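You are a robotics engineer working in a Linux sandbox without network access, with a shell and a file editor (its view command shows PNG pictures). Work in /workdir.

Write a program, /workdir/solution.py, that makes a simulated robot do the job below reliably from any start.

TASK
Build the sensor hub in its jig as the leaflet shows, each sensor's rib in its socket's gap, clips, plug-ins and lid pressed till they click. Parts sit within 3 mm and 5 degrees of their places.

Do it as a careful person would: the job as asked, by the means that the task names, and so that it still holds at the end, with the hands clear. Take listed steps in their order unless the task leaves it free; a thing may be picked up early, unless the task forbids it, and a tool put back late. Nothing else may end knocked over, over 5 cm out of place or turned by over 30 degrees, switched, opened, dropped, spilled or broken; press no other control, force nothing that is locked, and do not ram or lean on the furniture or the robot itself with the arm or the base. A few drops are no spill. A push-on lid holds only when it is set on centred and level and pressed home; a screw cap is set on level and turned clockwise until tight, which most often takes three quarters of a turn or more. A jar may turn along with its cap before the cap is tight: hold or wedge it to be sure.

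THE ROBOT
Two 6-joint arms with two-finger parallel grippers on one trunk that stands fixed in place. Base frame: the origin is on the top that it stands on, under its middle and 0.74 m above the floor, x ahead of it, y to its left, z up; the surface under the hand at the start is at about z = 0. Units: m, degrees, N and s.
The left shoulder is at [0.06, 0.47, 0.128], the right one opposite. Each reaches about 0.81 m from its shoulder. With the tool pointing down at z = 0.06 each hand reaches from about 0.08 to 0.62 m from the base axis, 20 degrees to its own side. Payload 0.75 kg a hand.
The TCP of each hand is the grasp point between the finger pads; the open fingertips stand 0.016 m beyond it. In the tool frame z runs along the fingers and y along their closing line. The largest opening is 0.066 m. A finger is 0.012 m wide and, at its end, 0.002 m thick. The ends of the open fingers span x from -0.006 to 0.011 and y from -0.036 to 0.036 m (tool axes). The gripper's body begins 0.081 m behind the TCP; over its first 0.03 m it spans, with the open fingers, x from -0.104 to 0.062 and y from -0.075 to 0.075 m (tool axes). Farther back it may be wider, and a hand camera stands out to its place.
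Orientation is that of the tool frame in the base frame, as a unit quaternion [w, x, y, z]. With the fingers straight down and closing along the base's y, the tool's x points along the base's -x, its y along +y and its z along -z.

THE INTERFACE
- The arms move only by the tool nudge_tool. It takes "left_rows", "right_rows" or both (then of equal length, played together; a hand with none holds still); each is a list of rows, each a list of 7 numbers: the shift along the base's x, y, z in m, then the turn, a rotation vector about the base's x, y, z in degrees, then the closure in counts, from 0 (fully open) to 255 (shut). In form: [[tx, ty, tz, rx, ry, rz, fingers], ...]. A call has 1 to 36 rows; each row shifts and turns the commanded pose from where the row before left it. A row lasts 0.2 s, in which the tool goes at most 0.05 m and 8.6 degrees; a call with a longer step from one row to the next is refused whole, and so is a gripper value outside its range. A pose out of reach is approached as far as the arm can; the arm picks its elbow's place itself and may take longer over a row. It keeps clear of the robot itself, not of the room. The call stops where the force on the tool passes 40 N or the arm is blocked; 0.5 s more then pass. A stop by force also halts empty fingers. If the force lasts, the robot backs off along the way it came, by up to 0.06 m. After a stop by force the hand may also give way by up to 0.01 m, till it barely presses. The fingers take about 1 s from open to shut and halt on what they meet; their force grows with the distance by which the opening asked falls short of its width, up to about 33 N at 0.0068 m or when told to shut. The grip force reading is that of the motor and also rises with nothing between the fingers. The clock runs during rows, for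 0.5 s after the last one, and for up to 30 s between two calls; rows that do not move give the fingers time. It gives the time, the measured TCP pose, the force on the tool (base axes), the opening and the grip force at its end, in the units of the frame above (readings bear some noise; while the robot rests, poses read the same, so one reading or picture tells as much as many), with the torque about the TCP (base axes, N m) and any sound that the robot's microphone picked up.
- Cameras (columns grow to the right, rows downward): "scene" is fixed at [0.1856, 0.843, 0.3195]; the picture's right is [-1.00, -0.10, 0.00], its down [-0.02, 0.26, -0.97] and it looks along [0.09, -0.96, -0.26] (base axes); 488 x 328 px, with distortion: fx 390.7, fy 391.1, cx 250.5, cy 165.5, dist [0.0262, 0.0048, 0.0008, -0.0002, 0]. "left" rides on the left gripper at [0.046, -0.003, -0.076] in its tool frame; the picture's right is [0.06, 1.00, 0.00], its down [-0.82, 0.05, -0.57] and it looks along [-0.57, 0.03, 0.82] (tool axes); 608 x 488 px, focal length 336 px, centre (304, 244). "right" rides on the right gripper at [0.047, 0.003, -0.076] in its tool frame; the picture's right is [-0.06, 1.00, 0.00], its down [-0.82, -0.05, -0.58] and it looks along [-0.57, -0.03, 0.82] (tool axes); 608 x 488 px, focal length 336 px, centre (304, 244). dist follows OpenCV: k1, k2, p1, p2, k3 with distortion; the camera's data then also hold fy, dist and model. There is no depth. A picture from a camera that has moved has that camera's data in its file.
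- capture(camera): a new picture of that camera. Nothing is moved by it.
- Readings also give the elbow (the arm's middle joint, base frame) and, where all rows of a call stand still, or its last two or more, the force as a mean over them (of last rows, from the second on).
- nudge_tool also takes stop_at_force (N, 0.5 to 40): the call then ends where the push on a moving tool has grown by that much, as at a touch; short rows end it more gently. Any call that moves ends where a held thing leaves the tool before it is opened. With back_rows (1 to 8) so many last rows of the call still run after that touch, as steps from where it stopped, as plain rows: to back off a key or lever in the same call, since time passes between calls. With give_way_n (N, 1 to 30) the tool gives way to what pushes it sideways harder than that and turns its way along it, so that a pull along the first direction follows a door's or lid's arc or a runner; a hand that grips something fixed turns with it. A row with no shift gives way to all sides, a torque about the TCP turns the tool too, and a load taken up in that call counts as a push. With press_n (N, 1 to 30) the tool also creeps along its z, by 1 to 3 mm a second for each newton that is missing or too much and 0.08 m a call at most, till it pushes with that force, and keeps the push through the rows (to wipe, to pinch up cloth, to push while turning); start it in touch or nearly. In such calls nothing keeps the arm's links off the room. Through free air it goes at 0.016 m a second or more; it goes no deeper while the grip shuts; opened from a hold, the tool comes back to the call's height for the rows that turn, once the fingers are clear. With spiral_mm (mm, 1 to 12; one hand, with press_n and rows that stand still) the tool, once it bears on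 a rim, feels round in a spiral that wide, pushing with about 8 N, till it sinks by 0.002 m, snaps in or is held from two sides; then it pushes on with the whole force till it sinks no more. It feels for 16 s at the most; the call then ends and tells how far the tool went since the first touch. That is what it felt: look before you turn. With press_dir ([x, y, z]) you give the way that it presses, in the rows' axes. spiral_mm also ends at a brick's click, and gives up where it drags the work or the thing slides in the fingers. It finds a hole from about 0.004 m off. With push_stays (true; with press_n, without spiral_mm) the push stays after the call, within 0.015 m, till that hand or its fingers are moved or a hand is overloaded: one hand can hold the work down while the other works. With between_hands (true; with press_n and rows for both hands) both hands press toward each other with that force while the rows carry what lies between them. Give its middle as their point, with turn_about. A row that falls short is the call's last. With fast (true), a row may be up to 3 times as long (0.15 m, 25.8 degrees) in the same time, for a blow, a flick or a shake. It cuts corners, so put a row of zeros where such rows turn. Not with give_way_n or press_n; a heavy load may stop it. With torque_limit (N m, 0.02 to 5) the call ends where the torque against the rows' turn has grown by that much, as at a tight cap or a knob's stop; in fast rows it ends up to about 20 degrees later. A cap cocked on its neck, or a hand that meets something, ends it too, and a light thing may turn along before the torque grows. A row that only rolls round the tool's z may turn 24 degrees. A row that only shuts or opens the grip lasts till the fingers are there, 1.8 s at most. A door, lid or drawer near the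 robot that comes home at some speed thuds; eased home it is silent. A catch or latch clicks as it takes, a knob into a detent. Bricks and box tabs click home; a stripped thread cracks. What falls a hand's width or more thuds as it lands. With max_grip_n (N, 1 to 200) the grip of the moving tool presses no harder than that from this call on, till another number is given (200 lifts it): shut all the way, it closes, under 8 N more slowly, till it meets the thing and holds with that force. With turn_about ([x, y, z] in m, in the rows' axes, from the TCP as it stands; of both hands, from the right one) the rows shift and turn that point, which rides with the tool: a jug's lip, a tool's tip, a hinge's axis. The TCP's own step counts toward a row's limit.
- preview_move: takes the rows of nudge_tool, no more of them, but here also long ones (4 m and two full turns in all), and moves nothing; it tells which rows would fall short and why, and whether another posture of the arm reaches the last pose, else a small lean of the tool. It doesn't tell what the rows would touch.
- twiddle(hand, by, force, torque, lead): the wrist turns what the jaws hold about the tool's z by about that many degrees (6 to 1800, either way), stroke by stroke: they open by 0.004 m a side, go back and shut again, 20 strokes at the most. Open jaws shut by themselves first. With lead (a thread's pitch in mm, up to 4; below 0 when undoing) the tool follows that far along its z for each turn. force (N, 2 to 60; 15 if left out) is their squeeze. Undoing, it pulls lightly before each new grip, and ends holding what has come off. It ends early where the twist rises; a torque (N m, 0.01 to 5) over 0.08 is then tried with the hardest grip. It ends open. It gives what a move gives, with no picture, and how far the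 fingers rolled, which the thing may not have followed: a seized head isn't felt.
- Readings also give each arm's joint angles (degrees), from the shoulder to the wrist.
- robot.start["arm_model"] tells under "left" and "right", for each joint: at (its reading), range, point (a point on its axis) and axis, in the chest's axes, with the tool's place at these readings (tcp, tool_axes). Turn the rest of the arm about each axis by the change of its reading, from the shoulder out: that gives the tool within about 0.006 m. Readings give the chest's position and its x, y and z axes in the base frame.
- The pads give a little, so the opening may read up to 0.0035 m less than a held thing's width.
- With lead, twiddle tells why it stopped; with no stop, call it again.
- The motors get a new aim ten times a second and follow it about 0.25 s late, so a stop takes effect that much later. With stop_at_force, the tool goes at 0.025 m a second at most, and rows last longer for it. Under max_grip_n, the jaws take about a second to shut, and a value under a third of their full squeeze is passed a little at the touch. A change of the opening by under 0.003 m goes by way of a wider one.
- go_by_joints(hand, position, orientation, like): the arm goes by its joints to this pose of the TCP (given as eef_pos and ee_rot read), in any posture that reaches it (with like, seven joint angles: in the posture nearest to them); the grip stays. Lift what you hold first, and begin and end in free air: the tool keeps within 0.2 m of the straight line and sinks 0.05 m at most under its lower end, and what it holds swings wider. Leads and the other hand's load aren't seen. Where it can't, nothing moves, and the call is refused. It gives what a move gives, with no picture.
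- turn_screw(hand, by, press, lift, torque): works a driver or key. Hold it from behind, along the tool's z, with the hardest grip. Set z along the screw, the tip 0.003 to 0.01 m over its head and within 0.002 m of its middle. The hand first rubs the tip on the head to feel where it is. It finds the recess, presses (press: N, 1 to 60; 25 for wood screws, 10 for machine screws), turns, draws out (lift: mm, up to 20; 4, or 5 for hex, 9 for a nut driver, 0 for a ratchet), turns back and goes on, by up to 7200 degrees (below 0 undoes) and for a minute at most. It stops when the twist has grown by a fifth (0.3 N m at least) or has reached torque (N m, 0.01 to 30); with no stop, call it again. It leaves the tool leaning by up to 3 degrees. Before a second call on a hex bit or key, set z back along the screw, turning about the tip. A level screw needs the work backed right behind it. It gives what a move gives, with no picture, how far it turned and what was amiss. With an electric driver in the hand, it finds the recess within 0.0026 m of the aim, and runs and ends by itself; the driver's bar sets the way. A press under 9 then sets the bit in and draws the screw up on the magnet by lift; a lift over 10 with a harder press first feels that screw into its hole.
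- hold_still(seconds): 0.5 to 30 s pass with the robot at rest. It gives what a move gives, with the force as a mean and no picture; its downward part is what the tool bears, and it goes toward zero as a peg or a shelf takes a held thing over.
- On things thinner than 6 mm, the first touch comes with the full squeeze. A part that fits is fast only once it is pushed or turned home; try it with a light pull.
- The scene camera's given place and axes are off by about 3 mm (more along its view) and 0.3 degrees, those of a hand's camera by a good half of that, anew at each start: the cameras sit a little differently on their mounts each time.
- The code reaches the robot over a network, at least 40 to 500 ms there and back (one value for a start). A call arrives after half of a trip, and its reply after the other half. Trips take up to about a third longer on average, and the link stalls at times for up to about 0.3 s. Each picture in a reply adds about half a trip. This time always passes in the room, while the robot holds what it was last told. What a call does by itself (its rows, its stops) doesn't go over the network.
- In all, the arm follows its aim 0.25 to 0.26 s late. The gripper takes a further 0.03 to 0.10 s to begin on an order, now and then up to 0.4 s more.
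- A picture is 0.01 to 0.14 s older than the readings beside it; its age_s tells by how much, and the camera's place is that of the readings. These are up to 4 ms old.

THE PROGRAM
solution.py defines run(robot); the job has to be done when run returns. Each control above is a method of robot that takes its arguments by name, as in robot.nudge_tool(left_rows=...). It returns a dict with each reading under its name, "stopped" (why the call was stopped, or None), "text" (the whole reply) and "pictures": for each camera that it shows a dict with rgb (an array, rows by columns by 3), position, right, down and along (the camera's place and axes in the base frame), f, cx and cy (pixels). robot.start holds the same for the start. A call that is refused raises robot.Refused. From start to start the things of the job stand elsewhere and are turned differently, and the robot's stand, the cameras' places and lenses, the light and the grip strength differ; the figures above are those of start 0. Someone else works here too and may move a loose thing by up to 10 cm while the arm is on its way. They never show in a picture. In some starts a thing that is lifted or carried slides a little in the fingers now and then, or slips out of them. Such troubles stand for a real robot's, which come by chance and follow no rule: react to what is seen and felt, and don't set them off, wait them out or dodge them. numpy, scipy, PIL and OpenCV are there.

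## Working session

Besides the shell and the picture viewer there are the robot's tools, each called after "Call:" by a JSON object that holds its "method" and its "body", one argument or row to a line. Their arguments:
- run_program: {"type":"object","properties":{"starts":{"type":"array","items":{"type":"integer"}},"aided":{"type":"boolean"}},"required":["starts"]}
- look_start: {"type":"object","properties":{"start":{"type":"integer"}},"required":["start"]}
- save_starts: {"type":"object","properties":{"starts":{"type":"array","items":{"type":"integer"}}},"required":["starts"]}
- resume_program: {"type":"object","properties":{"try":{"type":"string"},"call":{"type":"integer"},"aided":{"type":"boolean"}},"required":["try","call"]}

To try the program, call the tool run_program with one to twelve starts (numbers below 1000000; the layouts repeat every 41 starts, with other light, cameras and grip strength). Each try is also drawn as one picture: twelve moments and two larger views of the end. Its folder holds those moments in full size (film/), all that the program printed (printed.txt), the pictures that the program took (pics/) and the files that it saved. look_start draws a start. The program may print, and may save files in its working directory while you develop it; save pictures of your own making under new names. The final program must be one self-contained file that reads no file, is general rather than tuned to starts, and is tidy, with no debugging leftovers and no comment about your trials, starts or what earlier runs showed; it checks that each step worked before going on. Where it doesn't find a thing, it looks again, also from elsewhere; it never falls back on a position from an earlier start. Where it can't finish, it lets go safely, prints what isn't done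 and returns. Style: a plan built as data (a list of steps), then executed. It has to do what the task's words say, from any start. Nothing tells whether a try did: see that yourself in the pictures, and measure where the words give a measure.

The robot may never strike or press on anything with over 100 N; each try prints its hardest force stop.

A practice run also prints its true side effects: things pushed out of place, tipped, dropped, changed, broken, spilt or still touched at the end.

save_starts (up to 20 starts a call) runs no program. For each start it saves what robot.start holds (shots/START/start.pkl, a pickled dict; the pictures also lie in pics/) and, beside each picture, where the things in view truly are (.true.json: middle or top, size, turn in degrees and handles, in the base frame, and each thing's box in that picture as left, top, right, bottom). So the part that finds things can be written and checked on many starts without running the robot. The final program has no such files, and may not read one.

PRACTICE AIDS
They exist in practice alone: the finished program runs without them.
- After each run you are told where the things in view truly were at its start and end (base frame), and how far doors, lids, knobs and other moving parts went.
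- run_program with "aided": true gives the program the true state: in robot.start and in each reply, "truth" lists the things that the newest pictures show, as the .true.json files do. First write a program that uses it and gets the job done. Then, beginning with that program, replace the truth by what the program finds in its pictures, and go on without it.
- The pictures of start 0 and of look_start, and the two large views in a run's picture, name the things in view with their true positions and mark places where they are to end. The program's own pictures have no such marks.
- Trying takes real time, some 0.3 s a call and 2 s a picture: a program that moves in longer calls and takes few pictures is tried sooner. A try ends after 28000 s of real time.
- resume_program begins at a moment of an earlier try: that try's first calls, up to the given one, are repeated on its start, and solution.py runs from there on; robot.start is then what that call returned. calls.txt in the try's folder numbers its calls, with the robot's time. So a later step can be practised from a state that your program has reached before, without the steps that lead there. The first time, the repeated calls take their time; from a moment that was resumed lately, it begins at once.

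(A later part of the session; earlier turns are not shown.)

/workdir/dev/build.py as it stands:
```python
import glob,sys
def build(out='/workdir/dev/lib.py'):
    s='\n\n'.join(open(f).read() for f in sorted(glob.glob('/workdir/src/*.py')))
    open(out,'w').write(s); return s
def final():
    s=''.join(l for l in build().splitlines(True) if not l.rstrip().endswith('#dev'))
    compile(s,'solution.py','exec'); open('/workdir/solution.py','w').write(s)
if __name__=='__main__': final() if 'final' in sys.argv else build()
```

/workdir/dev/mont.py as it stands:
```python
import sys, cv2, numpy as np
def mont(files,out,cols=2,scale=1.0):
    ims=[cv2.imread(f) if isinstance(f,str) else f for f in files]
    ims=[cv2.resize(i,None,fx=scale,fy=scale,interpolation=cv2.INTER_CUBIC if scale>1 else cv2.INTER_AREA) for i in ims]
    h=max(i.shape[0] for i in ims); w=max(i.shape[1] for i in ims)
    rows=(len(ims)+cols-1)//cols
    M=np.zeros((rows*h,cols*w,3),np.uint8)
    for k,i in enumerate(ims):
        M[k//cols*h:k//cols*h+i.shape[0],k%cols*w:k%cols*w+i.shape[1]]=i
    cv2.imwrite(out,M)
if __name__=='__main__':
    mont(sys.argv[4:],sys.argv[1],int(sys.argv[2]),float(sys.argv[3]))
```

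Call:
{"method": "run_program", "body": {
  "starts": [85,84,87,101,117,86,88,89,90,92],
  "aided": true
}}

```text
start 85: the program ran to its end; ended at 1900 s after 1643 calls; force stops 0; side effects: none; picture: runs/019_start85/film.png
truly, at the start (base frame, m): hub board middle [0.406, 0.098, 0.012], turned 77.0 degrees; white spacer middle [0.114, 0.238, 0.007], turned -64.0 degrees; white spacer middle [0.311, 0.298, 0.011], turned -83.0 degrees; white spacer middle [0.269, 0.399, 0.011], turned -153.0 degrees; white spacer middle [0.402, 0.392, 0.007], turned -176.0 degrees; yellow board clip middle [0.43, 0.223, 0.007], turned -74.0 degrees; yellow board clip middle [0.131, -0.042, 0.007], turned 120.0 degrees; yellow board clip middle [0.145, 0.118, 0.007], turned 150.0 degrees; flex sensor middle [0.078, -0.157, 0.018], turned -124.0 degrees; flex sensor middle [0.391, -0.298, 0.018], turned 85.0 degrees; flex sensor middle [0.324, -0.271, 0.018], turned -3.0 degrees; blue relay middle [0.287, -0.379, 0.012], turned -34.0 degrees; blue relay middle [0.481, -0.022, 0.012], turned 132.0 degrees; green terminal block middle [0.041, -0.352, 0.01], turned 41.0 degrees; red fuse middle [0.414, -0.029, 0.002], turned -88.0 degrees; hub lid middle [0.405, -0.175, 0.033], turned -90.0 degrees
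truly, at the end (base frame, m): hub board middle [0.244, 0.049, 0.039], turned -90.0 degrees; yellow board clip middle [0.281, -0.006, 0.036], turned -19.0 degrees; yellow board clip middle [0.209, 0.004, 0.036], turned 154.0 degrees; flex sensor middle [0.243, 0.036, 0.047], turned -90.0 degrees; blue relay middle [0.276, 0.02, 0.041], turned 91.0 degrees; red fuse middle [0.212, 0.031, 0.038], turned 90.0 degrees; hub lid middle [0.245, 0.05, 0.047], turned -90.0 degrees; spacer tray middle [0.272, 0.362, 0.005], turned -101.0 degrees; plug-in tray middle [0.24, -0.215, 0.005], turned -90.0 degrees
Trying again: the spacer has left the fingers
Trying again: the clip is not where it was
The hub is built.

start 84: the program ran to its end; ended at 1472 s after 908 calls; force stops 0; side effects: none; picture: runs/019_start84/film.png
truly, at the start (base frame, m): hub board middle [0.45, 0.16, 0.012], turned -90.0 degrees; white spacer middle [0.298, 0.272, 0.011], turned -17.0 degrees; white spacer middle [0.54, 0.252, 0.007], turned 161.0 degrees; white spacer middle [0.153, 0.328, 0.007], turned -46.0 degrees; yellow board clip middle [0.487, 0.042, 0.007], turned 157.0 degrees; yellow board clip middle [0.412, 0.017, 0.007], turned -44.0 degrees; yellow board clip middle [0.065, 0.025, 0.007], turned -169.0 degrees; yellow board clip middle [0.134, 0.138, 0.007], turned 66.0 degrees; flex sensor middle [0.171, -0.418, 0.022], turned -174.0 degrees; flex sensor middle [0.351, -0.342, 0.018], turned 150.0 degrees; flex sensor middle [0.265, -0.25, 0.022], turned -102.0 degrees; flex sensor middle [0.244, -0.311, 0.022], turned 8.0 degrees; blue relay middle [0.487, -0.009, 0.012], turned 72.0 degrees; blue relay middle [0.436, -0.139, 0.012], turned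 -154.0 degrees; green terminal block middle [0.542, -0.302, 0.01], turned -37.0 degrees; red fuse middle [0.382, -0.064, 0.007], turned 63.0 degrees
truly, at the end (base frame, m): hub board middle [0.295, -0.049, 0.039], turned -90.0 degrees; yellow board clip middle [0.331, 0.006, 0.036], turned -83.0 degrees; yellow board clip middle [0.259, -0.096, 0.036], turned -122.0 degrees; yellow board clip middle [0.259, 0.006, 0.036], turned 94.0 degrees; hub lid middle [0.295, -0.05, 0.047], turned -90.0 degrees; plug-in tray middle [0.228, -0.328, 0.005], turned -99.0 degrees; spacer tray middle [0.31, 0.239, 0.005], turned -93.0 degrees
Trying again: the clip will not go in
Trying again: the clip is not where it was
The hub is built.

start 87: the program ran to its end; ended at 1758 s after 1390 calls; force stops 0; side effects: none; picture: runs/019_start87/film.png
truly, at the start (base frame, m): hub board middle [0.053, -0.319, 0.012], turned -108.0 degrees; white spacer middle [0.25, -0.434, 0.007], turned 22.0 degrees; white spacer middle [0.099, -0.098, 0.007], turned 102.0 degrees; white spacer middle [0.208, -0.359, 0.011], turned 137.0 degrees; white spacer middle [0.042, -0.126, 0.007], turned -125.0 degrees; yellow board clip middle [0.207, -0.161, 0.011], turned 48.0 degrees; yellow board clip middle [0.075, -0.218, 0.007], turned -168.0 degrees; yellow board clip middle [0.237, -0.387, 0.007], turned 123.0 degrees; yellow board clip middle [0.255, -0.222, 0.011], turned -125.0 degrees; flex sensor middle [0.228, 0.356, 0.022], turned 35.0 degrees; flex sensor middle [0.082, 0.101, 0.018], turned -92.0 degrees; flex sensor middle [0.313, 0.437, 0.018], turned -177.0 degrees; flex sensor middle [0.104, 0.33, 0.018], turned 124.0 degrees; blue relay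 middle [0.223, 0.176, 0.016], turned -91.0 degrees; blue relay middle [0.329, 0.033, 0.012], turned 78.0 degrees; green terminal block middle [0.355, 0.092, 0.01], turned 127.0 degrees
truly, at the end (base frame, m): hub lid middle [0.205, 0.0, 0.047], turned 90.0 degrees; plug-in tray middle [0.222, 0.274, 0.005], turned 90.0 degrees; spacer tray middle [0.212, -0.256, 0.005], turned 94.0 degrees
Trying again: the spacer is not where it was
Trying again: the board has slid too far in the fingers
The hub is built.

start 101: the program ran to its end; ended at 1501 s after 1454 calls; force stops 0; side effects: none; picture: runs/019_start101/film.png
truly, at the start (base frame, m): hub board middle [0.601, 0.267, 0.012], turned 162.0 degrees; white spacer middle [0.331, 0.309, 0.011], turned 57.0 degrees; yellow board clip middle [0.448, 0.154, 0.007], turned 123.0 degrees; flex sensor middle [0.302, -0.347, 0.022], turned 62.0 degrees; flex sensor middle [0.457, 0.048, 0.018], turned -111.0 degrees; flex sensor middle [0.14, -0.282, 0.018], turned -130.0 degrees; flex sensor middle [0.221, -0.427, 0.018], turned -7.0 degrees; blue relay middle [0.469, -0.014, 0.012], turned 121.0 degrees; blue relay middle [0.425, -0.148, 0.012], turned 26.0 degrees; green terminal block middle [0.051, -0.114, 0.01], turned -9.0 degrees; red fuse middle [0.147, -0.132, 0.002], turned 30.0 degrees; hub lid middle [0.443, -0.276, 0.033], turned -84.0 degrees; spacer tray middle [0.287, 0.251, 0.005], turned -91.0 degrees; hub base middle [0.295, 0.0, 0.023], turned -90.0 degrees; plug-in tray middle [0.29, -0.265, 0.005], turned -90.0 degrees; hub leaflet middle [0.647, -0.046, 0.133], turned -94.0 degrees
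truly, at the end (base frame, m): hub board middle [0.294, -0.001, 0.039], turned -90.0 degrees; yellow board clip middle [0.258, -0.046, 0.036], turned -24.0 degrees; yellow board clip middle [0.33, -0.056, 0.036], turned 29.0 degrees; flex sensor middle [0.292, -0.04, 0.047], turned -91.0 degrees; flex sensor middle [0.292, 0.012, 0.047], turned -91.0 degrees; flex sensor middle [0.292, -0.014, 0.047], turned -90.0 degrees; blue relay middle [0.326, -0.031, 0.041], turned 89.0 degrees; red fuse middle [0.262, -0.019, 0.038], turned 90.0 degrees; hub lid middle [0.294, 0.0, 0.047], turned -90.0 degrees; plug-in tray middle [0.29, -0.265, 0.005], turned -90.0 degrees; spacer tray middle [0.287, 0.251, 0.005], turned -91.0 degrees
Trying again: the fingers did not close on the fuse
Trying again: the fingers did not close on the fuse
The hub is built.

start 117: the program ran to its end; ended at 1940 s after 1224 calls; force stops 0; side effects: none; picture: runs/019_start117/film.png
truly, at the start (base frame, m): hub board middle [0.411, 0.073, 0.012], turned 90.0 degrees; white spacer middle [0.234, 0.223, 0.011], turned 104.0 degrees; white spacer middle [0.008, 0.209, 0.007], turned -26.0 degrees; white spacer middle [0.456, -0.053, 0.007], turned -3.0 degrees; white spacer middle [0.265, 0.357, 0.007], turned -90.0 degrees; yellow board clip middle [0.468, 0.179, 0.007], turned 77.0 degrees; yellow board clip middle [0.152, 0.125, 0.007], turned 80.0 degrees; yellow board clip middle [0.125, 0.352, 0.007], turned -97.0 degrees; yellow board clip middle [0.42, -0.047, 0.007], turned 75.0 degrees; flex sensor middle [0.277, -0.318, 0.022], turned 38.0 degrees; blue relay middle [0.315, -0.347, 0.012], turned -97.0 degrees; blue relay middle [0.395, -0.099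, 0.012], turned 71.0 degrees; green terminal block middle [0.32, -0.487, 0.01], turned 59.0 degrees; red fuse middle [0.38, -0.171, 0.002], turned -173.0 degrees; hub lid middle [0.405, -0.275, 0.033], turned -90.0 degrees; hub base middle [0.245, -0.05, 0.023], turned -90.0 degrees
truly, at the end (base frame, m): hub board middle [0.245, -0.051, 0.039], turned -90.0 degrees; yellow board clip middle [0.209, -0.096, 0.036], turned -13.0 degrees; yellow board clip middle [0.209, 0.006, 0.036], turned 81.0 degrees; yellow board clip middle [0.281, -0.106, 0.036], turned 67.0 degrees; yellow board clip middle [0.281, 0.006, 0.036], turned 111.0 degrees; blue relay middle [0.277, -0.021, 0.041], turned 89.0 degrees; red fuse middle [0.213, -0.069, 0.038], turned 92.0 degrees; hub lid middle [0.245, -0.05, 0.047], turned -90.0 degrees; plug-in tray middle [0.238, -0.315, 0.005], turned -102.0 degrees; spacer tray middle [0.252, 0.205, 0.005], turned -88.0 degrees
The hub is built.

start 86: the program ran to its end; ended at 2151 s after 1239 calls; force stops 0; side effects: none; picture: runs/019_start86/film.png
truly, at the start (base frame, m): hub board middle [0.396, 0.291, 0.012], turned -83.0 degrees; white spacer middle [0.041, 0.311, 0.007], turned 17.0 degrees; white spacer middle [0.231, 0.37, 0.011], turned 65.0 degrees; white spacer middle [0.331, 0.192, 0.007], turned -128.0 degrees; white spacer middle [0.36, 0.081, 0.007], turned -120.0 degrees; yellow board clip middle [0.102, 0.25, 0.007], turned -82.0 degrees; yellow board clip middle [0.418, 0.063, 0.007], turned -84.0 degrees; yellow board clip middle [0.396, 0.134, 0.007], turned 103.0 degrees; yellow board clip middle [0.352, 0.123, 0.007], turned -113.0 degrees; flex sensor middle [0.324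, -0.236, 0.018], turned 158.0 degrees; flex sensor middle [0.372, -0.196, 0.018], turned 39.0 degrees; flex sensor middle [0.085, -0.219, 0.018], turned -121.0 degrees; flex sensor middle [0.434, -0.078, 0.018], turned -27.0 degrees; blue relay middle [0.372, 0.17, 0.012], turned -58.0 degrees; blue relay middle [0.136, -0.063, 0.012], turned 8.0 degrees; green terminal block middle [0.187, -0.283, 0.014], turned 63.0 degrees
truly, at the end (base frame, m): hub board middle [0.244, 0.001, 0.039], turned -90.0 degrees; yellow board clip middle [0.281, 0.056, 0.036], turned -87.0 degrees; yellow board clip middle [0.209, 0.056, 0.036], turned -96.0 degrees; yellow board clip middle [0.208, -0.046, 0.036], turned 72.0 degrees; yellow board clip middle [0.477, 0.403, 0.006], turned 163.0 degrees; flex sensor middle [0.324, -0.236, 0.018], turned 158.0 degrees; flex sensor middle [0.372, -0.196, 0.018], turned 39.0 degrees; flex sensor middle [0.085, -0.219, 0.018], turned -121.0 degrees; flex sensor middle [0.434, -0.078, 0.018], turned -27.0 degrees; blue relay middle [0.372, 0.17, 0.012], turned -58.0 degrees; blue relay middle [0.136, -0.063, 0.012], turned 8.0 degrees; green terminal block middle [0.187, -0.283, 0.014], turned 63.0 degrees; red fuse middle [0.357, 0.0, 0.002], turned 119.0 degrees; hub lid middle [0.416, -0.33, 0.033], turned 94.0 degrees; plug-in tray middle [0.24, -0.265, 0.005], turned -90.0 degrees; spacer tray middle [0.237, 0.272, 0.005], turned -92.0 degrees
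Trying again: the spacer is not where it was
Trying again: the clip will not go in
Trying again: the clip will not go in
Trying again: the clip will not go in
Trying again: the clip will not go in
Trying again: the clip will not go in
Trying again: the clip will not go in
Trying again: the clip will not go in
Trying again: the clip will not go in
Stopped: the clip could not be fitted. Not fitted: clip, relay, relay, fuse, block, sensor, sensor, sensor, sensor, lid

start 88: the program ran to its end; ended at 1975 s after 1947 calls; force stops 0; side effects: none; picture: runs/019_start88/film.png
truly, at the start (base frame, m): hub board middle [0.422, 0.341, 0.012], turned -164.0 degrees; white spacer middle [0.092, 0.068, 0.007], turned -11.0 degrees; white spacer middle [0.342, 0.081, 0.007], turned 142.0 degrees; white spacer middle [0.318, 0.386, 0.007], turned 92.0 degrees; white spacer middle [0.384, 0.14, 0.007], turned 104.0 degrees; yellow board clip middle [0.386, 0.079, 0.007], turned 19.0 degrees; yellow board clip middle [0.406, 0.202, 0.007], turned 159.0 degrees; yellow board clip middle [0.44, -0.062, 0.007], turned 31.0 degrees; yellow board clip middle [0.462, -0.019, 0.007], turned -21.0 degrees; flex sensor middle [0.356, -0.06, 0.018], turned 68.0 degrees; flex sensor middle [0.187, -0.258, 0.022], turned 130.0 degrees; flex sensor middle [0.137, -0.057, 0.018], turned 127.0 degrees; blue relay middle [0.134, -0.141, 0.012], turned -6.0 degrees; red fuse middle [0.394, -0.148, 0.002], turned 99.0 degrees; hub lid middle [0.405, -0.275, 0.033], turned -90.0 degrees; hub base middle [0.245, -0.05, 0.023], turned -90.0 degrees
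truly, at the end (base frame, m): hub board middle [0.245, -0.05, 0.039], turned -91.0 degrees; yellow board clip middle [0.281, 0.006, 0.036], turned -19.0 degrees; yellow board clip middle [0.209, 0.006, 0.036], turned 132.0 degrees; flex sensor middle [0.244, -0.037, 0.047], turned -90.0 degrees; flex sensor middle [0.245, -0.011, 0.047], turned -91.0 degrees; blue relay middle [0.278, -0.021, 0.041], turned 90.0 degrees; hub lid middle [0.245, -0.05, 0.047], turned -90.0 degrees; plug-in tray middle [0.231, -0.346, 0.005], turned -96.0 degrees; spacer tray middle [0.24, 0.215, 0.005], turned -90.0 degrees
The hub is built.

start 89: the program ran to its end; ended at 840 s after 336 calls; force stops 0; side effects: none; picture: runs/019_start89/film.png
truly, at the start (base frame, m): hub board middle [0.495, 0.336, 0.012], turned 122.0 degrees; white spacer middle [0.339, 0.252, 0.011], turned -25.0 degrees; white spacer middle [0.512, 0.111, 0.007], turned 115.0 degrees; yellow board clip middle [0.459, 0.219, 0.007], turned -69.0 degrees; yellow board clip middle [0.41, 0.113, 0.007], turned 134.0 degrees; flex sensor middle [0.314, -0.123, 0.018], turned -11.0 degrees; flex sensor middle [0.09, -0.038, 0.018], turned 43.0 degrees; flex sensor middle [0.379, -0.409, 0.018], turned -141.0 degrees; flex sensor middle [0.124, -0.351, 0.018], turned -87.0 degrees; blue relay middle [0.186, 0.062, 0.012], turned 9.0 degrees; blue relay middle [0.414, -0.004, 0.012], turned 26.0 degrees; green terminal block middle [0.437, -0.37, 0.01], turned -46.0 degrees; red fuse middle [0.348, -0.189, 0.009], turned -115.0 degrees; hub lid middle [0.469, -0.13, 0.033], turned -89.0 degrees; hub base middle [0.295, 0.0, 0.023], turned -90.0 degrees; plug-in tray middle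 [0.29, -0.265, 0.005], turned -90.0 degrees
truly, at the end (base frame, m): hub board middle [0.495, 0.336, 0.012], turned 122.0 degrees; white spacer middle [0.26, 0.057, 0.021], turned 4.0 degrees; white spacer middle [0.259, -0.045, 0.021], turned -86.0 degrees; white spacer middle [0.068, 0.392, 0.007], turned 115.0 degrees; white spacer middle [0.331, 0.056, 0.021], turned 158.0 degrees; yellow board clip middle [0.17, 0.211, 0.007], turned 17.0 degrees; yellow board clip middle [0.459, 0.219, 0.007], turned -69.0 degrees; yellow board clip middle [0.16, 0.267, 0.007], turned -115.0 degrees; yellow board clip middle [0.41, 0.113, 0.007], turned 134.0 degrees; flex sensor middle [0.314, -0.123, 0.018], turned -11.0 degrees; flex sensor middle [0.09, -0.038, 0.018], turned 43.0 degrees; flex sensor middle [0.379, -0.409, 0.018], turned -141.0 degrees; flex sensor middle [0.124, -0.351, 0.018], turned -87.0 degrees; blue relay middle [0.186, 0.062, 0.012], turned 9.0 degrees; blue relay middle [0.414, -0.004, 0.012], turned 26.0 degrees; green terminal block middle [0.437, -0.37, 0.01], turned -46.0 degrees
Trying again: the spacer is not where it was
Stopped: no spacer is to be seen. Not fitted: spacer, board, clip, clip, clip, clip, relay, relay, fuse, block, sensor, sensor, sensor, sensor, lid

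start 90: the program ran to its end; ended at 1114 s after 787 calls; force stops 0; side effects: none; picture: runs/019_start90/film.png
truly, at the start (base frame, m): hub board middle [0.412, 0.343, 0.012], turned -167.0 degrees; white spacer middle [0.295, 0.26, 0.011], turned -44.0 degrees; yellow board clip middle [0.363, 0.093, 0.007], turned 55.0 degrees; yellow board clip middle [0.369, 0.252, 0.007], turned -164.0 degrees; flex sensor middle [0.344, 0.207, 0.018], turned 114.0 degrees; flex sensor middle [0.374, 0.047, 0.018], turned 123.0 degrees; flex sensor middle [0.405, -0.301, 0.018], turned 163.0 degrees; flex sensor middle [0.279, -0.118, 0.022], turned 0.0 degrees; blue relay middle [0.077, -0.007, 0.012], turned 110.0 degrees; blue relay middle [0.161, -0.38, 0.012], turned -130.0 degrees; green terminal block middle [0.36, 0.162, 0.01], turned 49.0 degrees; red fuse middle [0.373, -0.255, 0.002], turned 85.0 degrees; hub lid middle [0.409, -0.12, 0.033], turned 104.0 degrees; hub base middle [0.245, 0.05, 0.023], turned -90.0 degrees; plug-in tray middle [0.24, -0.215, 0.005], turned -90.0 degrees; hub leaflet middle [0.604, 0.036, 0.133], turned -92.0 degrees
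truly, at the end (base frame, m): hub board middle [0.245, 0.049, 0.039], turned -90.0 degrees; yellow board clip middle [0.209, 0.106, 0.036], turned 46.0 degrees; yellow board clip middle [0.281, 0.106, 0.036], turned 130.0 degrees; flex sensor middle [0.244, 0.062, 0.047], turned -90.0 degrees; flex sensor middle [0.244, 0.088, 0.047], turned -90.0 degrees; blue relay middle [0.277, 0.019, 0.041], turned 89.0 degrees; blue relay middle [0.277, 0.079, 0.041], turned 89.0 degrees; green terminal block middle [0.213, 0.069, 0.038], turned 90.0 degrees; red fuse middle [0.213, 0.031, 0.038], turned 90.0 degrees; hub lid middle [0.245, 0.05, 0.047], turned 90.0 degrees; spacer tray middle [0.24, 0.315, 0.005], turned -90.0 degrees; plug-in tray middle [0.24, -0.215, 0.005], turned -90.0 degrees
Trying again: the block is not where it was
The hub is built.

start 92: the program ran to its end; ended at 1317 s after 980 calls; force stops 0; side effects: none; picture: runs/019_start92/film.png
truly, at the start (base frame, m): hub board middle [0.409, 0.096, 0.012], turned -78.0 degrees; white spacer middle [0.307, 0.358, 0.007], turned 177.0 degrees; white spacer middle [0.121, -0.091, 0.007], turned 38.0 degrees; white spacer middle [0.054, 0.091, 0.007], turned 125.0 degrees; white spacer middle [0.389, 0.24, 0.007], turned -89.0 degrees; yellow board clip middle [0.074, 0.253, 0.007], turned 84.0 degrees; yellow board clip middle [0.126, 0.312, 0.007], turned 151.0 degrees; yellow board clip middle [0.1, 0.141, 0.007], turned -101.0 degrees; yellow board clip middle [0.102, -0.019, 0.007], turned 172.0 degrees; flex sensor middle [0.345, -0.1, 0.018], turned 153.0 degrees; flex sensor middle [0.215, -0.401, 0.022], turned -42.0 degrees; flex sensor middle [0.196,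 -0.182, 0.018], turned 80.0 degrees; blue relay middle [0.149, -0.258, 0.012], turned 107.0 degrees; blue relay middle [0.449, -0.426, 0.012], turned 77.0 degrees; green terminal block middle [0.225, -0.496, 0.01], turned 22.0 degrees; red fuse middle [0.445, -0.086, 0.002], turned 67.0 degrees
truly, at the end (base frame, m): hub board middle [0.244, -0.049, 0.039], turned -90.0 degrees; yellow board clip middle [0.28, -0.106, 0.036], turned 42.0 degrees; flex sensor middle [0.243, -0.036, 0.047], turned -90.0 degrees; flex sensor middle [0.243, -0.088, 0.047], turned -90.0 degrees; flex sensor middle [0.243, -0.062, 0.047], turned -89.0 degrees; green terminal block middle [0.212, -0.029, 0.038], turned 90.0 degrees; red fuse middle [0.212, -0.067, 0.038], turned -89.0 degrees; hub lid middle [0.244, -0.05, 0.047], turned -90.0 degrees; plug-in tray middle [0.24, -0.315, 0.005], turned -90.0 degrees; spacer tray middle [0.24, 0.215, 0.005], turned -90.0 degrees
Trying again: the fuse goes down without a click
The hub is built.
```

```bash
cd /workdir; python3 dev/brief.py 019_start85 019_start84 019_start87 019_start101 019_start117 | cut -c1-900
```

```text
== 019_start85
202 spacer L D 1.4 12.7 [0 -0] g14.5 SETBACK the spacer has left the fingers spacer L D 6.1 12.7 [50 -40] g12 | e[-0.1 0.5 17.8] d[0.0 -0.4 0.3] => 0.776 [-0.0 -0.4 0.2
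420 clip L D 1.7 13 [-0 0] SETBACK the clip is not where it was clip L D 6.5 13 [50 -40] g12 | e[0.0 0.5 2.9] d[0.3 -0.6 2.6] SNAP p1.6 => 0.9 [0.0 0.0 0.0
631 block R 1.3 28.6 [-20 -20] g27 SLID0.344/0.363[0.7 0.0 -0.0] block R D 0.6 25 [0 0] block R D 0.6 25 [0 0] block R D 0.7 14.1 [10 10] g13 | d[0. 0.9 3.7] p0.1 SNAP p-1.9 => 0.906 [-0.3 0.2 0.2
  plain:  sp sp sp bo cl cl cl re re fu se se se se li
== 019_start84
356 clip R 14.1 13 [50 -40] g11.9 SLID0.499/0.497[1.1 0.0 -0.0] clip R D 5.9 13 [-40 50] g11.6 SLID0.518/0.547[-0.2 -0.0 0.0] | e[2.2 2.2 8.8] p8.7 p8.5 SLID0.52/0.549[-0.0 0.0 0.0] | e[0.9 2.8 8.6] p8.5 p8.3 SLID0.523/0.549[-0.6 -0.0 0.0] | e[2.3 1.2 8.8] p8.8 p8.8 | e[-0.2 1.1 9.0] p8.9 p9.0 | e[1.0 1.2 9.2] p9.2 p9.1 | e[0.7 -0.1 8.7] p8.6 p8.5 | e[0.9 1.9 8.5] p8.6 p8.5 | e[0.5 1.7 8.9] p8.8 p8.8 SETBACK the clip will not go in SLID0.468/0.495[0.0 0.0 0.0] clip R D 5.0 13 [44 -40] SETBACK the clip is not where it was clip R D 5.9 13 [-40 50] g12.1 | e[0.4 1.4 7.2] d[1.2 1.5 5.4] p1.1 SNAP p-1.2 => 0.727 [-0.1 -0.4 -0.1
819 sensor R D 2.6 10 [-20 -20] g8.9 SLID0.48/0.462[0.4 0.0 -0.0] SLID0.494/0.443[0.3 0.0 -0.0] | d[0.6 2.2 5.8] p4.7 p3.2 p2.0 p1.2 p1.2 p1.0 POP | d[0.2 0.1 0.5] SNAP p-1.5 => 0.907 [-0.2 0.1 -0.1
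  plain:  sp sp sp sp bo cl cl cl re re fu bl se se se se
== 019_start87
75 spacer R D 0.7 12.7 [-0 0] SETBACK the spacer is not where it was spacer R D 0.7 12.7 [-0 0] g11.8 | e[0.0 0.3 17.5] d[0.3 1.0 1.] => 0.908 [0.2 0.4 0.4
318 board R D 1.7 16 [-20 -20] g14.8 SLID0.795/0.778[-3.3 -0.1 -18.6] SETBACK the board has slid too far in the fingers SLID0.506/0.466[0.0 -0.0 0.1] board R D 0.7 22 [-0 -0] g20.9 | e[0.4 0.2 7.5] d[-0.2 0.3 3.] p1.5 p-0.3 => 0.754 [0.1 -0.2 -0.0
  plain:  sp sp sp cl cl cl cl re re fu bl se se se se2 li
== 019_start101
218 board L D 0.8 16 [10 10] g15 STRETCH ARR[30.8 32.5 48.4] | e[0.1 0.0 7.7] d[0.0 0.0 0.9] => 0.788 [0.2 -0.1 -0.2
339 clip L D 1.3 13 [-10 -10] g11.9 SLID0.778/0.767[0.6 -3.4 -0.0] | e[-0.3 -0.7 5.2] d[0.0 -1.5 3.2] SNAP p2.4 => 0.764 [0.0 -0.1 0.4
430 fuse R D 7.2 19 [48 -40] fuse R D 9.2 19 [48 -40] g0 SETBACK the fingers did not close on the fuse fuse R D 7.4 19 [48 -40] fuse R D 9.0 19 [47 -40] g0 SETBACK the fingers did not close on the fuse fuse R D 10.4 19 [48 -40] fuse R 11.5 19 [-3 -2] fuse R 12.2 19 [-8 -8] g18.1 fuse R D 7.2 19 [48 -40] g18.1 | d[0.6 0.0 4.0] p2.3 SNAP p-1.3 => 0.925 [-0.6 -0.0 0.2
1278 sensor R D 1.0 20 [0 0] g18.9 SLID0.61/0.683[0.0 2.9 -0.0] | d[0.0 -0.0 1.9] SNAP p-1.5 => 0.809 [-0.0 -0.1 0.2
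  plain:  sp sp sp sp cl cl cl re re bl se se se li
== 019_start117
999 sensor R D 1.5 10 [-0 -0] g8.8 SLID0.769/0.691[0.0 2.8 -0.0] | d[0.2 1.3 3.0] p2.9 p2.7 p2.6 p2.5 p2.3 p0.8 | d[0.3 0.8 1.4] SNAP p-2.3 => 0.805 [-0.2 -1.6 -0.4
  plain:  sp sp sp sp bo cl cl cl cl re re fu bl se se2 se li
```

```bash
cd /workdir; python3 dev/brief.py 019_start86 019_start88 019_start89 019_start90 019_start92 | cut -c1-1800
```

```text
== 019_start86
152 spacer L D 1.0 12.7 [-10 -10] SETBACK the spacer is not where it was spacer L D 1.2 12.7 [-10 -10] g11.5 | e[0.3 -0.3 20.8] d[0.0 0.4 0.8] => 0.763 [-0.2 0.4 0.0
386 clip L 14.3 13 [50 -40] g11.9 SLID0.51/0.514[1.0 0.0 -0.0] clip L D 5.9 13 [50 -40] g11.5 | e[1.6 -2.5 12.8] p12.8 p12.4 | e[1.4 -3.2 12.9] p12.8 p12.8 | e[1.1 -3.0 12.7] p12.8 p12.7 | e[1.5 -2.1 12.9] p13.0 p12.9 | e[1.1 -2.7 12.7] p12.9 p12.8 | e[0.7 -3.0 12.6] p12.5 p12.5 | e[-0.2 -4.0 10.7] p5.4 d[-3.3 -4.6 4.0] p3.8 p3.8 p3.9 p4.0 p4.0 p3.9 | e[1.2 -1.7 12.5] p12.4 p12.4 SETBACK the clip will not go in clip L D 5.9 13 [50 -40] g11.9 SLID0.541/0.491[0.9 0.0 -0.0] SLID0.52/0.489[0.0 -0.0 0.0] | e[1.4 -3.3 11.8] p11.9 p11.7 | e[0.8 -3.3 11.8] p12.0 p11.9 | e[1.6 -3.1 11.9] p11.9 p11.8 SLID0.548/0.516[0.0 -0.0 0.0] | e[1.2 -2.5 11.8] p11.6 p11.7 | e[0.9 -2.7 11.8] p11.8 p11.7 SLID0.537/0.504[-0.0 -0.0 0.0] | e[0.6 -2.6 11.4] p11.4 p11.3 | e[1.1 -3.0 12.2] p12.2 p12.2 SLID0.468/0.455[0.0 -0.0 0.0] | e[0.6 -2.3 11.5] p11.4 p11.4 SETBACK the clip will not go in clip L D 5.9 13 [50 -40] g11.7 SLID0.495/0.467[0.4 -0.0 0.0] SLID0.486/0.462[0.0 -0.0 0.0] | e[0.1 -2.2 11.1] p11.1 p11.0 SLID0.489/0.467[0.0 -0.0 -0.0] | e[1.4 -3.1 11.0] p11.0 p10.9 SLID0.492/0.468[0.0 -0.0 -0.0] | e[0.9 -2.1 11.4] p11.4 p11.2 SLID0.502/0.475[-0.0 -0.0 -0.0] | e[1.0 -1.9 11.1] p11.2 p11.0 SLID0.535/0.502[-0.0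 -0.0 0.0] | e[1.0 -2.7 11.2] p11.1 p11.0 SLID0.484/0.461[0.0 -0.0 -0.0] | e[2. -2.3 11.5] p11.4 p11.1 SLID0.485/0.464[0.0 -0.0 -0.0] | e[0.4 -2.3 11.1] p10.9 p10.9 SLID0.518/0.492[-0.1 -0.0 0.0] SLID0.513/0.483[-0.0 -0.0 0.0] | e[1.8 -2.1 10.9] p10.9 p10.8 SETBACK the clip will not go in SLID0.519/0.496[-0.0 -0.0 0.0] clip L D 5.9 13 [50 -40] g11.9 SLID0.525/0.518[0.0 -0.0 0.0] | e[0.4 -2.0 12.1] p12.0 p12.1 | e[0.5 -2.2 12.0] p12.1 p12.0 | e[1.2 -2.6 12.3] p12.3 p12.3 | e[1.1 -2.1 12.0] p12.1 p12.0 | e[0.4 -2.4 12.0] p12.1 p11.9 | e[1.8 -2.0 12.0] p11.9 p11.8 SLID0.539/0.515[0.0 -0.0 0.
  plain:  sp sp sp bo cl cl cl
== 019_start88
  plain:  sp sp sp sp bo cl cl cl cl re re fu bl se se se se li
== 019_start89
179 spacer L D 1.7 12.7 [-10 -10] SETBACK the spacer is not where it was
  plain:  sp sp sp
== 019_start90
629 block L D 0.4 25 [0 -0] SETBACK the block is not where it was block L D 0.4 25 [-0 -0] g23.8 | d[0.5 0.0 1.4] SNAP p0.3 => 0.855 [0.9 -0.2 -0.0
  plain:  sp sp sp sp bo cl cl cl cl re re fu se se se se li
== 019_start92
599 fuse R 11.3 19 [-2 -2] g18 fuse R D 7.1 19 [48 -40] g18 SLID0.519/0.513[-0.0 -0.0 0.0] | d[0.0 0.7 1.4] p0.9 p0.7 p-2.5 p-6.1 | d[0.6 0.2 -0.2] p-5.9 SETBACK the fuse goes down without a click SLID0.493/0.468[-0.3 -0.0 0.0] SLID0.982/0.958[4.7 0.6 13.3] fuse R D 7.1 19 [38 -50] g18 | d[0.0 -0.3 4.6] p2.4 SNAP p-0.3 => 0.753 [0.6 0.1 0.1
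  plain:  sp sp sp sp bo cl cl cl cl re re bl se se se2 se li
```

```bash
cd /workdir; cat dev/tools.py dev/fits.py dev/pics.py; grep -v '^    c' runs/019_start89/log.txt | cut -c1-200 | sed -n '1,200p' | grep -v miss
```

```text
import os; os.environ['OPENBLAS_NUM_THREADS']='1'
import sys,pickle,json,time,glob,copy; sys.path.insert(0,'/workdir/dev')
import build; build.build('/workdir/dev/offlib.py')
from offlib import *
import offlib as lib, devlog
from mont import mont
from sheet import zoom
def stream(f):
    out=[]
    if not os.path.exists(f): return out
    with open(f,'rb') as h:
        while True:
            try: out.append(pickle.load(h))
            except (EOFError,pickle.UnpicklingError): return out
def folder(run): return run if '/' in run else sorted(glob.glob(f'/workdir/runs/*{run}'))[-1]
def loadrun(run,frozen=True,ids=None):
    """arms, views; frozen: each view keeps the calibration of its time"""
    d=folder(run); R=type('R',(),dict(start=pickle.load(open(d+'/start.pkl','rb'))))
    arms={s:Arm(R,s,[]) for s in ('left','right')}; views={}
    for e in stream(d+'/views.pkl'):
        if ids is not None and e['id'] not in ids: continue
        a=arms[e['side']]
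        if frozen: a=copy.copy(a); a.set_error(e['error']); a.mount=e['mount']
        v=View(e['picture'],a,e['q'],e['opening']); v.id=e['id']; views[v.id]=v
    return arms,views
def overlay(view,items,scale=2,crop=None,gamma=.7,text='',mask=False,size=None,pad=.65,dots=5):
    items=[(SHAPES[s] if isinstance(s,str) else s,T) for s,T in items]
    if crop=='auto':
        px=view.project(carry(items[0][1],items[0][0].corners)); c=(px.min(0)+px.max(0))/2; r=min(330,max(20,(px.max(0)-px.min(0)).max()*pad))
        if r==330: c=np.array([304,244])
        crop=(c[0]-r,c[1]-r,c[0]+r,c[1]+r)
    if crop is None: crop=(0,0,608,488)
    if size: scale=size/(crop[2]-crop[0])
    A=np.array([[scale,0,-crop[0]*scale],[0,scale,-crop[1]*scale]],float)
    a=(255*(view.rgb[...,::-1]/255.)**gamma).astype(np.uint8)
    if mask: a[view.clear==0,2]=120
    a=cv2.warpAffine(a,A,(int(round((crop[2]-crop[0])*scale)),int(round((crop[3]-crop[1])*scale))),flags=cv2.INTER_CUBIC)
    for (shape,T),col in zip(items,itertools.cycle([(0,0,255),(0,255,255),(255,0,255),(255,255,0)])):
        o=shape.outline(carry(inverse(T),view.eye),dots/scale/view.f,1.3/view.f)
        for u in view.project(carry(T,o.points))@A[:,:2].T+A[:,2]:
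            if abs(u).max()<5000: cv2.circle(a,(int(u[0]*16),int(u[1]*16)),10,col,-1,cv2.LINE_AA,4)
    cv2.putText(a,text,(3,12),0,0.42,(0,0,0),3); cv2.putText(a,text,(3,12),0,0.42,(0,255,255)); return a
def tw(t): return np.r_[t[:3]/MM,t[3:]/DEG]
def show(T): return np.r_[T[:3,3]/MM,heading(T[:3,0])/DEG,tilt_of(T)/DEG].round(1)
def bundle(make,P,free,views,poses,doubt,rounds=3,reach=2.5,pitch=3,sig=1.0,**k):
    P=dict(P); P0=dict(P); priors=list(poses); poses=list(poses)
    for it in range(rounds):
        sh=Shape(make(P)); d=[]
        for n in free:
            Q=dict(P); Q[n]+=0.01; d.append((Shape(make(Q)).ends-sh.ends)/0.01)
        nf=len(free); H=np.eye(nf)/sig**2; g=np.array([P0[n]-P[n] for n in free])/sig**2; sc=[]
        for i,v in enumerate(views):
            f=fit([v],sh,poses[i],doubt,(reach,),pitch,prior=priors[i],**k); poses[i]=T=f.pose; sc.append(f.score)
            e=Edges(v,sh,T,pitch,**k)
            if len(e)<6: continue
            e.match(T,reach); m,J=e.misses(T); w=e.weight/(1+(m/(.5*reach))**2)**2
            o=e.outline; Jp=np.array([(((D[o.edge,0]*(1-o.along[:,None])+D[o.edge,1]*o.along[:,None])@T[:3,:3].T)*J[:,:3]).sum(1) for D in d]).T
            S=np.diag(doubt**-2.); A=np.linalg.inv((J.T*w)@J+S); B=(Jp.T*w)@J
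            H+=(Jp.T*w)@Jp-B@A@B.T; g+=Jp.T@(w*m)-B@A@(J.T@(w*m)+S@twist_between(T,priors[i]))
        for n,x in zip(free,np.linalg.solve(H,g)): P[n]+=x
    sd=np.sqrt(np.diag(np.linalg.inv(H)))
    print('scores',np.array(sc)); print(', '.join(f'{n}={P[n]:.2f}'+(f'(±{s:.1f})' if s>.15 else '') for n,s in zip(free,sd)))
    return P,poses
def calrun(s):
    A,V=loadrun(f'008_start{s}',False); C,J=pickle.load(open(f'/workdir/v/cal{s}.pkl','rb'))
    for k,a in A.items(): a.set_error(C[k][0]); a.mount=C[k][1]
    for v in V.values(): v.refresh()
    return list(A.values()),list(V.values()),Thing('jig',J)
def bigrun(s):
    arms,views,jig=calrun(s)
    for a in arms: a.cast=colour_cast([v for v in views if v.arm is a])
    f=f'/workdir/v/big{s}.pkl'
    if not os.path.exists(f):
        things=[jig,Thing('mast',np.eye(4))]+[Thing('foot',frame(a.shoulder*(1,1,0))) for a in arms]
        for n,z in (('lid',.05),('board',.003),('tray',.007)): things+=find_large(views,n,z,KINDS[n].count,things)
        things+=find_large(views,'leaflet',0,1,things,lambda p:carry(inverse(jig.pose),p)[...,1]>0)
        recalibrate(arms,views,things,(4,2,2))
        pickle.dump(([a.error for a in arms],[(t.name,t.pose) for t in things]),open(f,'wb'))
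        print(s,*[f'{x.name}{show(x.pose)}' for x in things[6:]])
    E,T=pickle.load(open(f,'rb'))
    for a,e in zip(arms,E): a.set_error(e)
    for v in views: v.refresh()
    return arms,views,[Thing(*t) for t in T]
def state(run,call):
    sys.modules['lib']=lib
    return pickle.load(open(folder(run)+f'/state_{call}.pkl','rb'))[0]
def truths(layout):
    out=[]
    for f in glob.glob(f'/workdir/shots/{layout%41}/pics/*.true.json'):
        for t in json.load(open(f))['things']:
            if not any(t['name']==o['name'] and t.get('centre')==o.get('centre') for o in out): out.append(t)
    return out
def surveyed(run):
    d=folder(run); b=state(run,open(d+'/states.txt').readline().split()[0]); arms={a.side:a for a in b.arms}; views=[]
    for e in stream(d+'/views.pkl'):
        v=View(e['picture'],arms[e['side']],e['q'],e['opening']); v.id=e['id']; v.call=e['call']; views.append(v)
    return b,views
from tools import *
def sheet(run,tags,names=None,ids=None,size=200,cols=7,pad=.9,limit=35,every=1,out='../v/a.png',pred=None):
    F=[f for f in stream(folder(run)+'/fits.pkl') if f['tag'] in tags and (not names or f['name'] in names) and (not ids or f['ids'][-1] in ids) and (not pred or pred(f))][::every][:limit]
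    _,V=loadrun(run,ids={i for f in F for i in f['ids']})
    ims=[overlay(V[i],[(f['name'],f['pose'])],crop='auto',size=size,pad=pad,text=f"{i} {f['tag']} {f['score']:.2f}") for f in F for i in f['ids'][-2:] if i in V]
    if out: mont(ims,out,cols)
    return ims
if __name__=='__main__': eval('sheet('+sys.argv[1]+')')
from tools import *
def pics(run,ids,scale=.75,cols=3,out='../v/a.png'):
    _,V=loadrun(run,ids=set(ids))
    mont([overlay(V[i],[],scale=scale,text=str(i)) for i in ids],out,cols)
if __name__=='__main__': pics(sys.argv[1],[int(x) for x in sys.argv[2:]])
  arrived [ 0.94  1.04 -0.13]
  arrived [-0.05  0.18  1.14]
  arrived [ 0.13 -0.24 -2.  ]
  arrived [-0.59  0.38 -2.68]
  arrived [ 0.28 -0.41  2.94]
  arrived [-0.26 -0.47 -3.82]
  arrived [ 0.56 -0.44  0.96]
  arrived [-0.26 -1.15  1.21]
  arrived [-3.41  0.43 -1.93]
  arrived [4.92 0.49 2.2 ]
  arrived [-0.52  1.13 -1.49]
  arrived [-2.49 -1.53 -0.51]
  arrived [-0.59 -1.84  1.5 ]
  arrived [-0.83  1.58  0.77]
  arrived [ 0.12  0.64 -0.01]
  arrived [-0.55  0.39 -0.39]
  arrived [-0.17 -1.06  2.35]
  arrived [-1.32 -0.83 -2.34]
  arrived [-0.62  3.07  0.31]
  arrived [2.5  0.59 1.48]
  arrived [-1.1  -0.47 -3.53]
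  arrived [-0.27 -0.25 -1.67]
  arrived [ 0.66 -1.03  0.26]
  arrived [-0.29  0.95 -1.69]
  arrived [ 1.49  1.23 -1.81]
  arrived [ 0.26 -0.23  0.09]
  arrived [-1.17  2.67 -0.12]
  arrived [ 0.03 -2.68  3.41]
  arrived [ 0.78 -0.1  -1.38]
  arrived [-0.06 -0.26  0.52]
  arrived [ 0.17  1.01 -0.92]
  arrived [-1.12 -1.44  1.43]
  arrived [ 1.13 -0.46  1.97]
  arrived [-0.49 -0.11  0.56]
  arrived [-0.52  1.25  3.73]
  arrived [-1.14 -0.63 -1.17]
  arrived [1.8  0.99 1.23]
fingers 0.997 [ 1.52  1.28  1.6  -0.    0.13  0.12]
fingers 0.995 [-0.22  0.2  -0.93 -0.03  0.05 -0.3 ]
jig first [np.float64(0.77), np.float64(0.78), np.float64(0.68), np.float64(0.67)]
jig 2 1 0.68 [-17.03   6.36   8.77   0.58   0.69  -1.9 ]
jig 12 1 0.738 [ 2.08 -6.96 -2.17  0.18  0.67 -0.04]
jig 16 0.95 0.658 [ 0.05  1.21  4.02 -0.44  0.05  0.04]
jig 19 1 0.67 [ -3.71 -12.97  -8.15  -1.57   0.47   0.31]
jig 29 1 0.699 [-0.26 -0.86 -1.13 -0.21 -0.12  0.02]
jig 33 0.988 0.638 [ 0.18 -0.28  0.95  0.02  0.03 -0.08]
jig 24 0.912 0.791 [-0.69  1.11 -0.24 -0.07  0.23  0.09]
jig 6 0.9 0.774 [ 0.98 -1.2  -1.11  0.01  0.03  0.04]
jig 7 0.875 0.816 [ 0.35 -1.04  0.35  0.19  0.09  0.04]
jig 23 0.875 0.771 [ 0.04  0.84 -0.16 -0.08  0.01  0.01]
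jig 22 0.762 0.835 [ 0.04  0.59  0.75 -0.15 -0.12 -0.  ]
jig 9 0.8 0.756 [ 4.18 -3.04  1.03 -0.19 -0.22 -0.07]
jig 26 0.762 0.738 [ 0.02 -0.55 -0.19 -0.06 -0.02 -0.  ]
jig 27 0.762 0.707 [ 0.01 -0.42 -0.34 -0.26  0.1  -0.1 ]
jig 25 0.775 0.846 [ 0.13  0.15 -0.17 -0.2  -0.    0.02]
jig 5 0.7 0.818 [ 0.29 -0.07 -0.08  0.26 -0.01 -0.03]
jig 10 0.787 0.735 [ 0.19 -0.3  -0.11  0.09  0.03  0.02]
jig 21 0.7 0.693 [ 1.8  -2.52  2.3  -0.34 -0.91  0.06]
jig 4 0.775 0.712 [ 1.42  1.56  2.47  0.24 -0.64  0.02]
jig 8 0.7 0.873 [-0.24 -0.29 -0.3   0.    0.1   0.  ]
jig 28 0.613 0.718 [-0.26 -0.25  0.63 -0.33  0.53 -0.1 ]
jig 11 0.55 0.758 [-0.45 -0.66  0.06  0.11  0.23  0.05]
jig 31 0.338 0.686 [-0.95  1.74  8.21  6.56  1.05  0.6 ]
jig 14 0.35 0.745 [-0.52  0.35  5.97 -3.19 -0.11 -0.14]
jig 20 0.325 0.737 [ 0.45 -0.55  4.61  1.56  0.76 -0.22]
lid [0.69, 0.1, 0.04]
board [0.73, 0.25, 0.24]
tray [0.77, 0.74, 0.17, 0.07]
leaflet [0.68, 0.41, 0.4]
  spot [159. 268.   0.] 7 {'clip': 0.81, 'sensor': 0.31}
  spot [459. 223.   0.] 7 {'clip': 0.77, 'sensor': 0.3}
  spot [171. 211.   0.] 7 {'clip': 0.78, 'sensor': 0.34}
  spot [411. 118.   0.] 7 {'clip': 0.78, 'sensor': 0.32}
  spot [ 348. -191.    4.] 7 {'spacer': 0.45, 'fuse': 0.86, 'sensor': 0.34}
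  spot [573. 292.   0.] 7 {}
  spot [339. 253.   4.] 7 {'spacer': 0.61, 'sensor': 0.27}
  spot [195.  64.   0.] 7 {'spacer': 0.35, 'relay': 0.81, 'sensor': 0.27}
  spot [411.  -5.   0.] 7 {'spacer': 0.27, 'relay': 0.86, 'sensor': 0.27}
  spot [156. 355.   0.] 4 {'spacer': 0.83, 'sensor': 0.39}
  spot [ 432. -365.    0.] 7 {'spacer': 0.64, 'block': 0.82, 'sensor': 0.49}
  spot [-60. -26.   0.] 2 {}
  spot [513. 118.   0.] 7 {'spacer': 0.83, 'sensor': 0.36}
  spot [ 324. -119.    0.] 7 {'spacer': 0.42, 'sensor': 0.82}
  spot [ 384. -404.    0.] 6 {'spacer': 0.58, 'sensor': 0.82}
  spot [429.  37.   0.] 7 {'spacer': 0.87, 'sensor': 0.33}
  spot [ 324. -341.    4.] 7 {'spacer': 0.48, 'sensor': 0.29}
  spot [ 84. -38.   0.] 7 {'spacer': 0.53, 'sensor': 0.81}
  spot [ 129. -353.    0.] 3 {'spacer': 0.52, 'sensor': 0.8}
  spot [ 321. -326.    4.] 7 {'spacer': 0.48}
  spot [ 531. -215.    0.] 3 {'spacer': 0.67}
  spot [ 426. -218.    0.] 5 {'spacer': 0.53}
  spot [ 171. -485.    0.] 2 {}
  spot [426. -35.   0.] 7 {'spacer': 0.61}
  spot [-51.  28.   0.] 2 {'spacer': 0.0}
  spot [282. 151.   0.] 7 {'spacer': 0.25}
  spot [-66. 364.   0.] 5 {'spacer': 0.36}
  spot [ 0. 58.  0.] 6 {}
  spot [591. 217.   0.] 4 {'spacer': 0.44}
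  spot [447. -35.   0.] 7 {'spacer': 0.47}
  spot [ -63. -359.    0.] 3 {'spacer': 0.25}
  spot [ 150. -407.    0.] 3 {'spacer': 0.44}
  spot [213. 352.   0.] 4 {}
  spot [558.  22.   0.] 7 {'spacer': 0.38}
  spot [ 114. -371.    0.] 3 {'spacer': 0.58}
  spot [-69. 259.   0.] 5 {'spacer': 0.21}
CHECKPOINT 74 Step(part='spacer', on='jig', at=(-56, -36, 14.0), entry=24, clicks=False)
MOVE spacer [339.17 254.91   4.27] left direct 0.753 12.7 [-0. -0.]
  arrived [-1.9  -3.32 -2.86]
  arrived [-1.79 -2.95 -2.36]
  refit spacer 1 0.814 [ 0.36 -0.11  0.11 -0.06 -0.07  0.2 ]
  lowered [-0.22  0.03 -1.17]
  gripped 11.6 12.7 [ 0.54  0.27 -1.19]
  arrived [-1.33  1.39 -0.71]
  held 0.857 0.82 [-0.23  0.06 -0.    0.05  0.01  0.01]
  anchor 0.8 583 [-0.09 -0.07 -0.04  0.05  0.03  0.07]
  held 0.843 0.771 [ 0.03 -0.   -0.    0.04  0.01 -0.  ]
  anchor 0.753 570 [-0.04 -0.23  0.14  0.14  0.02  0.09]
  hover [-0.45  0.87 27.99] [ 0.21 -0.14  0.33]
  enter [-0.06  0.3  19.23] [ 0.17 -0.25 -0.07]
  down [ 0.    0.86 -0.29] [-0.05 -0.21  0.28]
  anchor 0.769 770 [-0.12  0.04 -0.03 -0.07 -0.14 -0.03]
PLACED spacer 0.85 [-0.07  0.57  0.2   0.   -0.39  0.09]
CHECKPOINT 105 Step(part='spacer', on='jig', at=(-56, 36, 14.0), entry=24, clicks=False)
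MOVE spacer [513.22 115.15   0.03] left direct 1.01 12.7 [10. 10.]
  arrived [3.6  2.16 4.5 ]
  refit spacer 1 0.83 [-0.52  0.54  0.05 -0.02 -0.12  0.34]
  lowered [-0.52 -0.26  0.07]
  gripped 11.8 12.7 [-1.08  1.63 -1.41]
  arrived [-1.73  0.04  1.77]
  held 0.875 0.825 [ 0.12  0.04  0.    0.06  0.01 -0.01]
  anchor 0.742 374 [-0.29  0.46 -0.02 -0.19  0.05 -0.14]
  held 0.853 0.806 [ 0.02 -0.04  0.   -0.    0.01 -0.  ]
  anchor 0.712 280 [-0.16  0.35 -0.05 -0.3  -0.01 -0.14]
  hover [-0.03  0.01 26.41] [0.04 0.1  0.12]
  enter [ 0.81 -0.85 22.71] [-0.44 -0.15  0.32]
  press2 [ 0.52 -0.89 22.4 ]
  press4 [-0.71  0.78 18.62]
  down [-0.12 -0.88  1.89] [-0.09 -0.2  -0.09]
  press2 [-0.44 -0.45  1.1 ]
  anchor 0.7 396 [ 0.16  0.23  0.01 -0.25  0.35 -0.17]
PLACED spacer 0.902 [-0.69 -0.26  0.22  0.21 -0.58 -0.19]
CHECKPOINT 139 Step(part='spacer', on='jig', at=(46, -36, 14.0), entry=24, clicks=False)
MOVE spacer [427.23  36.94   0.03] left direct 1.03 12.7 [10. 10.]
  arrived [1.11 1.58 4.25]
  refit spacer 1 0.857 [-0.35  0.76  0.06 -0.04 -0.13 -0.29]
  lowered [-0.78  1.06 -2.06]
  lowered [-0.05  0.42 -0.14]
  gripped 11.8 12.7 [1.09 0.04 1.49]
  arrived [-3.01 -2.17  2.24]
  held 0.92 0.863 [-0.37  0.   -0.    0.03  0.02 -0.  ]
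  anchor 0.694 617 [-0.24  0.23  0.51 -0.2   0.15 -0.19]
  held 0.914 0.873 [ 0.02  0.07 -0.    0.03  0.02 -0.  ]
  anchor 0.684 576 [-0.48  0.45  0.45 -0.18  0.17 -0.18]
  hover [-0.08  1.02 26.81] [0.28 0.12 0.06]
  enter [-1.03 -1.56 21.91] [-0.1  -0.01  0.01]
  down [ 0.33 -0.77  1.84] [-0.05  0.   -0.06]
  press2 [0.06 0.18 0.34]
  anchor 0.683 693 [-0.42  0.31  0.41 -0.15  0.3  -0.14]
PLACED spacer 0.922 [-0.32  0.56  0.08  0.3  -0.87  0.17]
CHECKPOINT 179 Step(part='spacer', on='jig', at=(56, 36, 14.0), entry=24, clicks=False)
MOVE spacer [155.07 355.3    0.03] left direct 1.79 12.7 [-10. -10.]
  arrived [-0.37 -0.56  2.38]
  refit spacer 1 0.0429 [-2.65  2.12 -0.   -0.    0.   -0.01]
SETBACK the spacer is not where it was
  arrived [-0.44  0.34  3.23]
  arrived [ 1.17 -1.03  2.65]
  arrived [-0.41 -0.37 -2.14]
```

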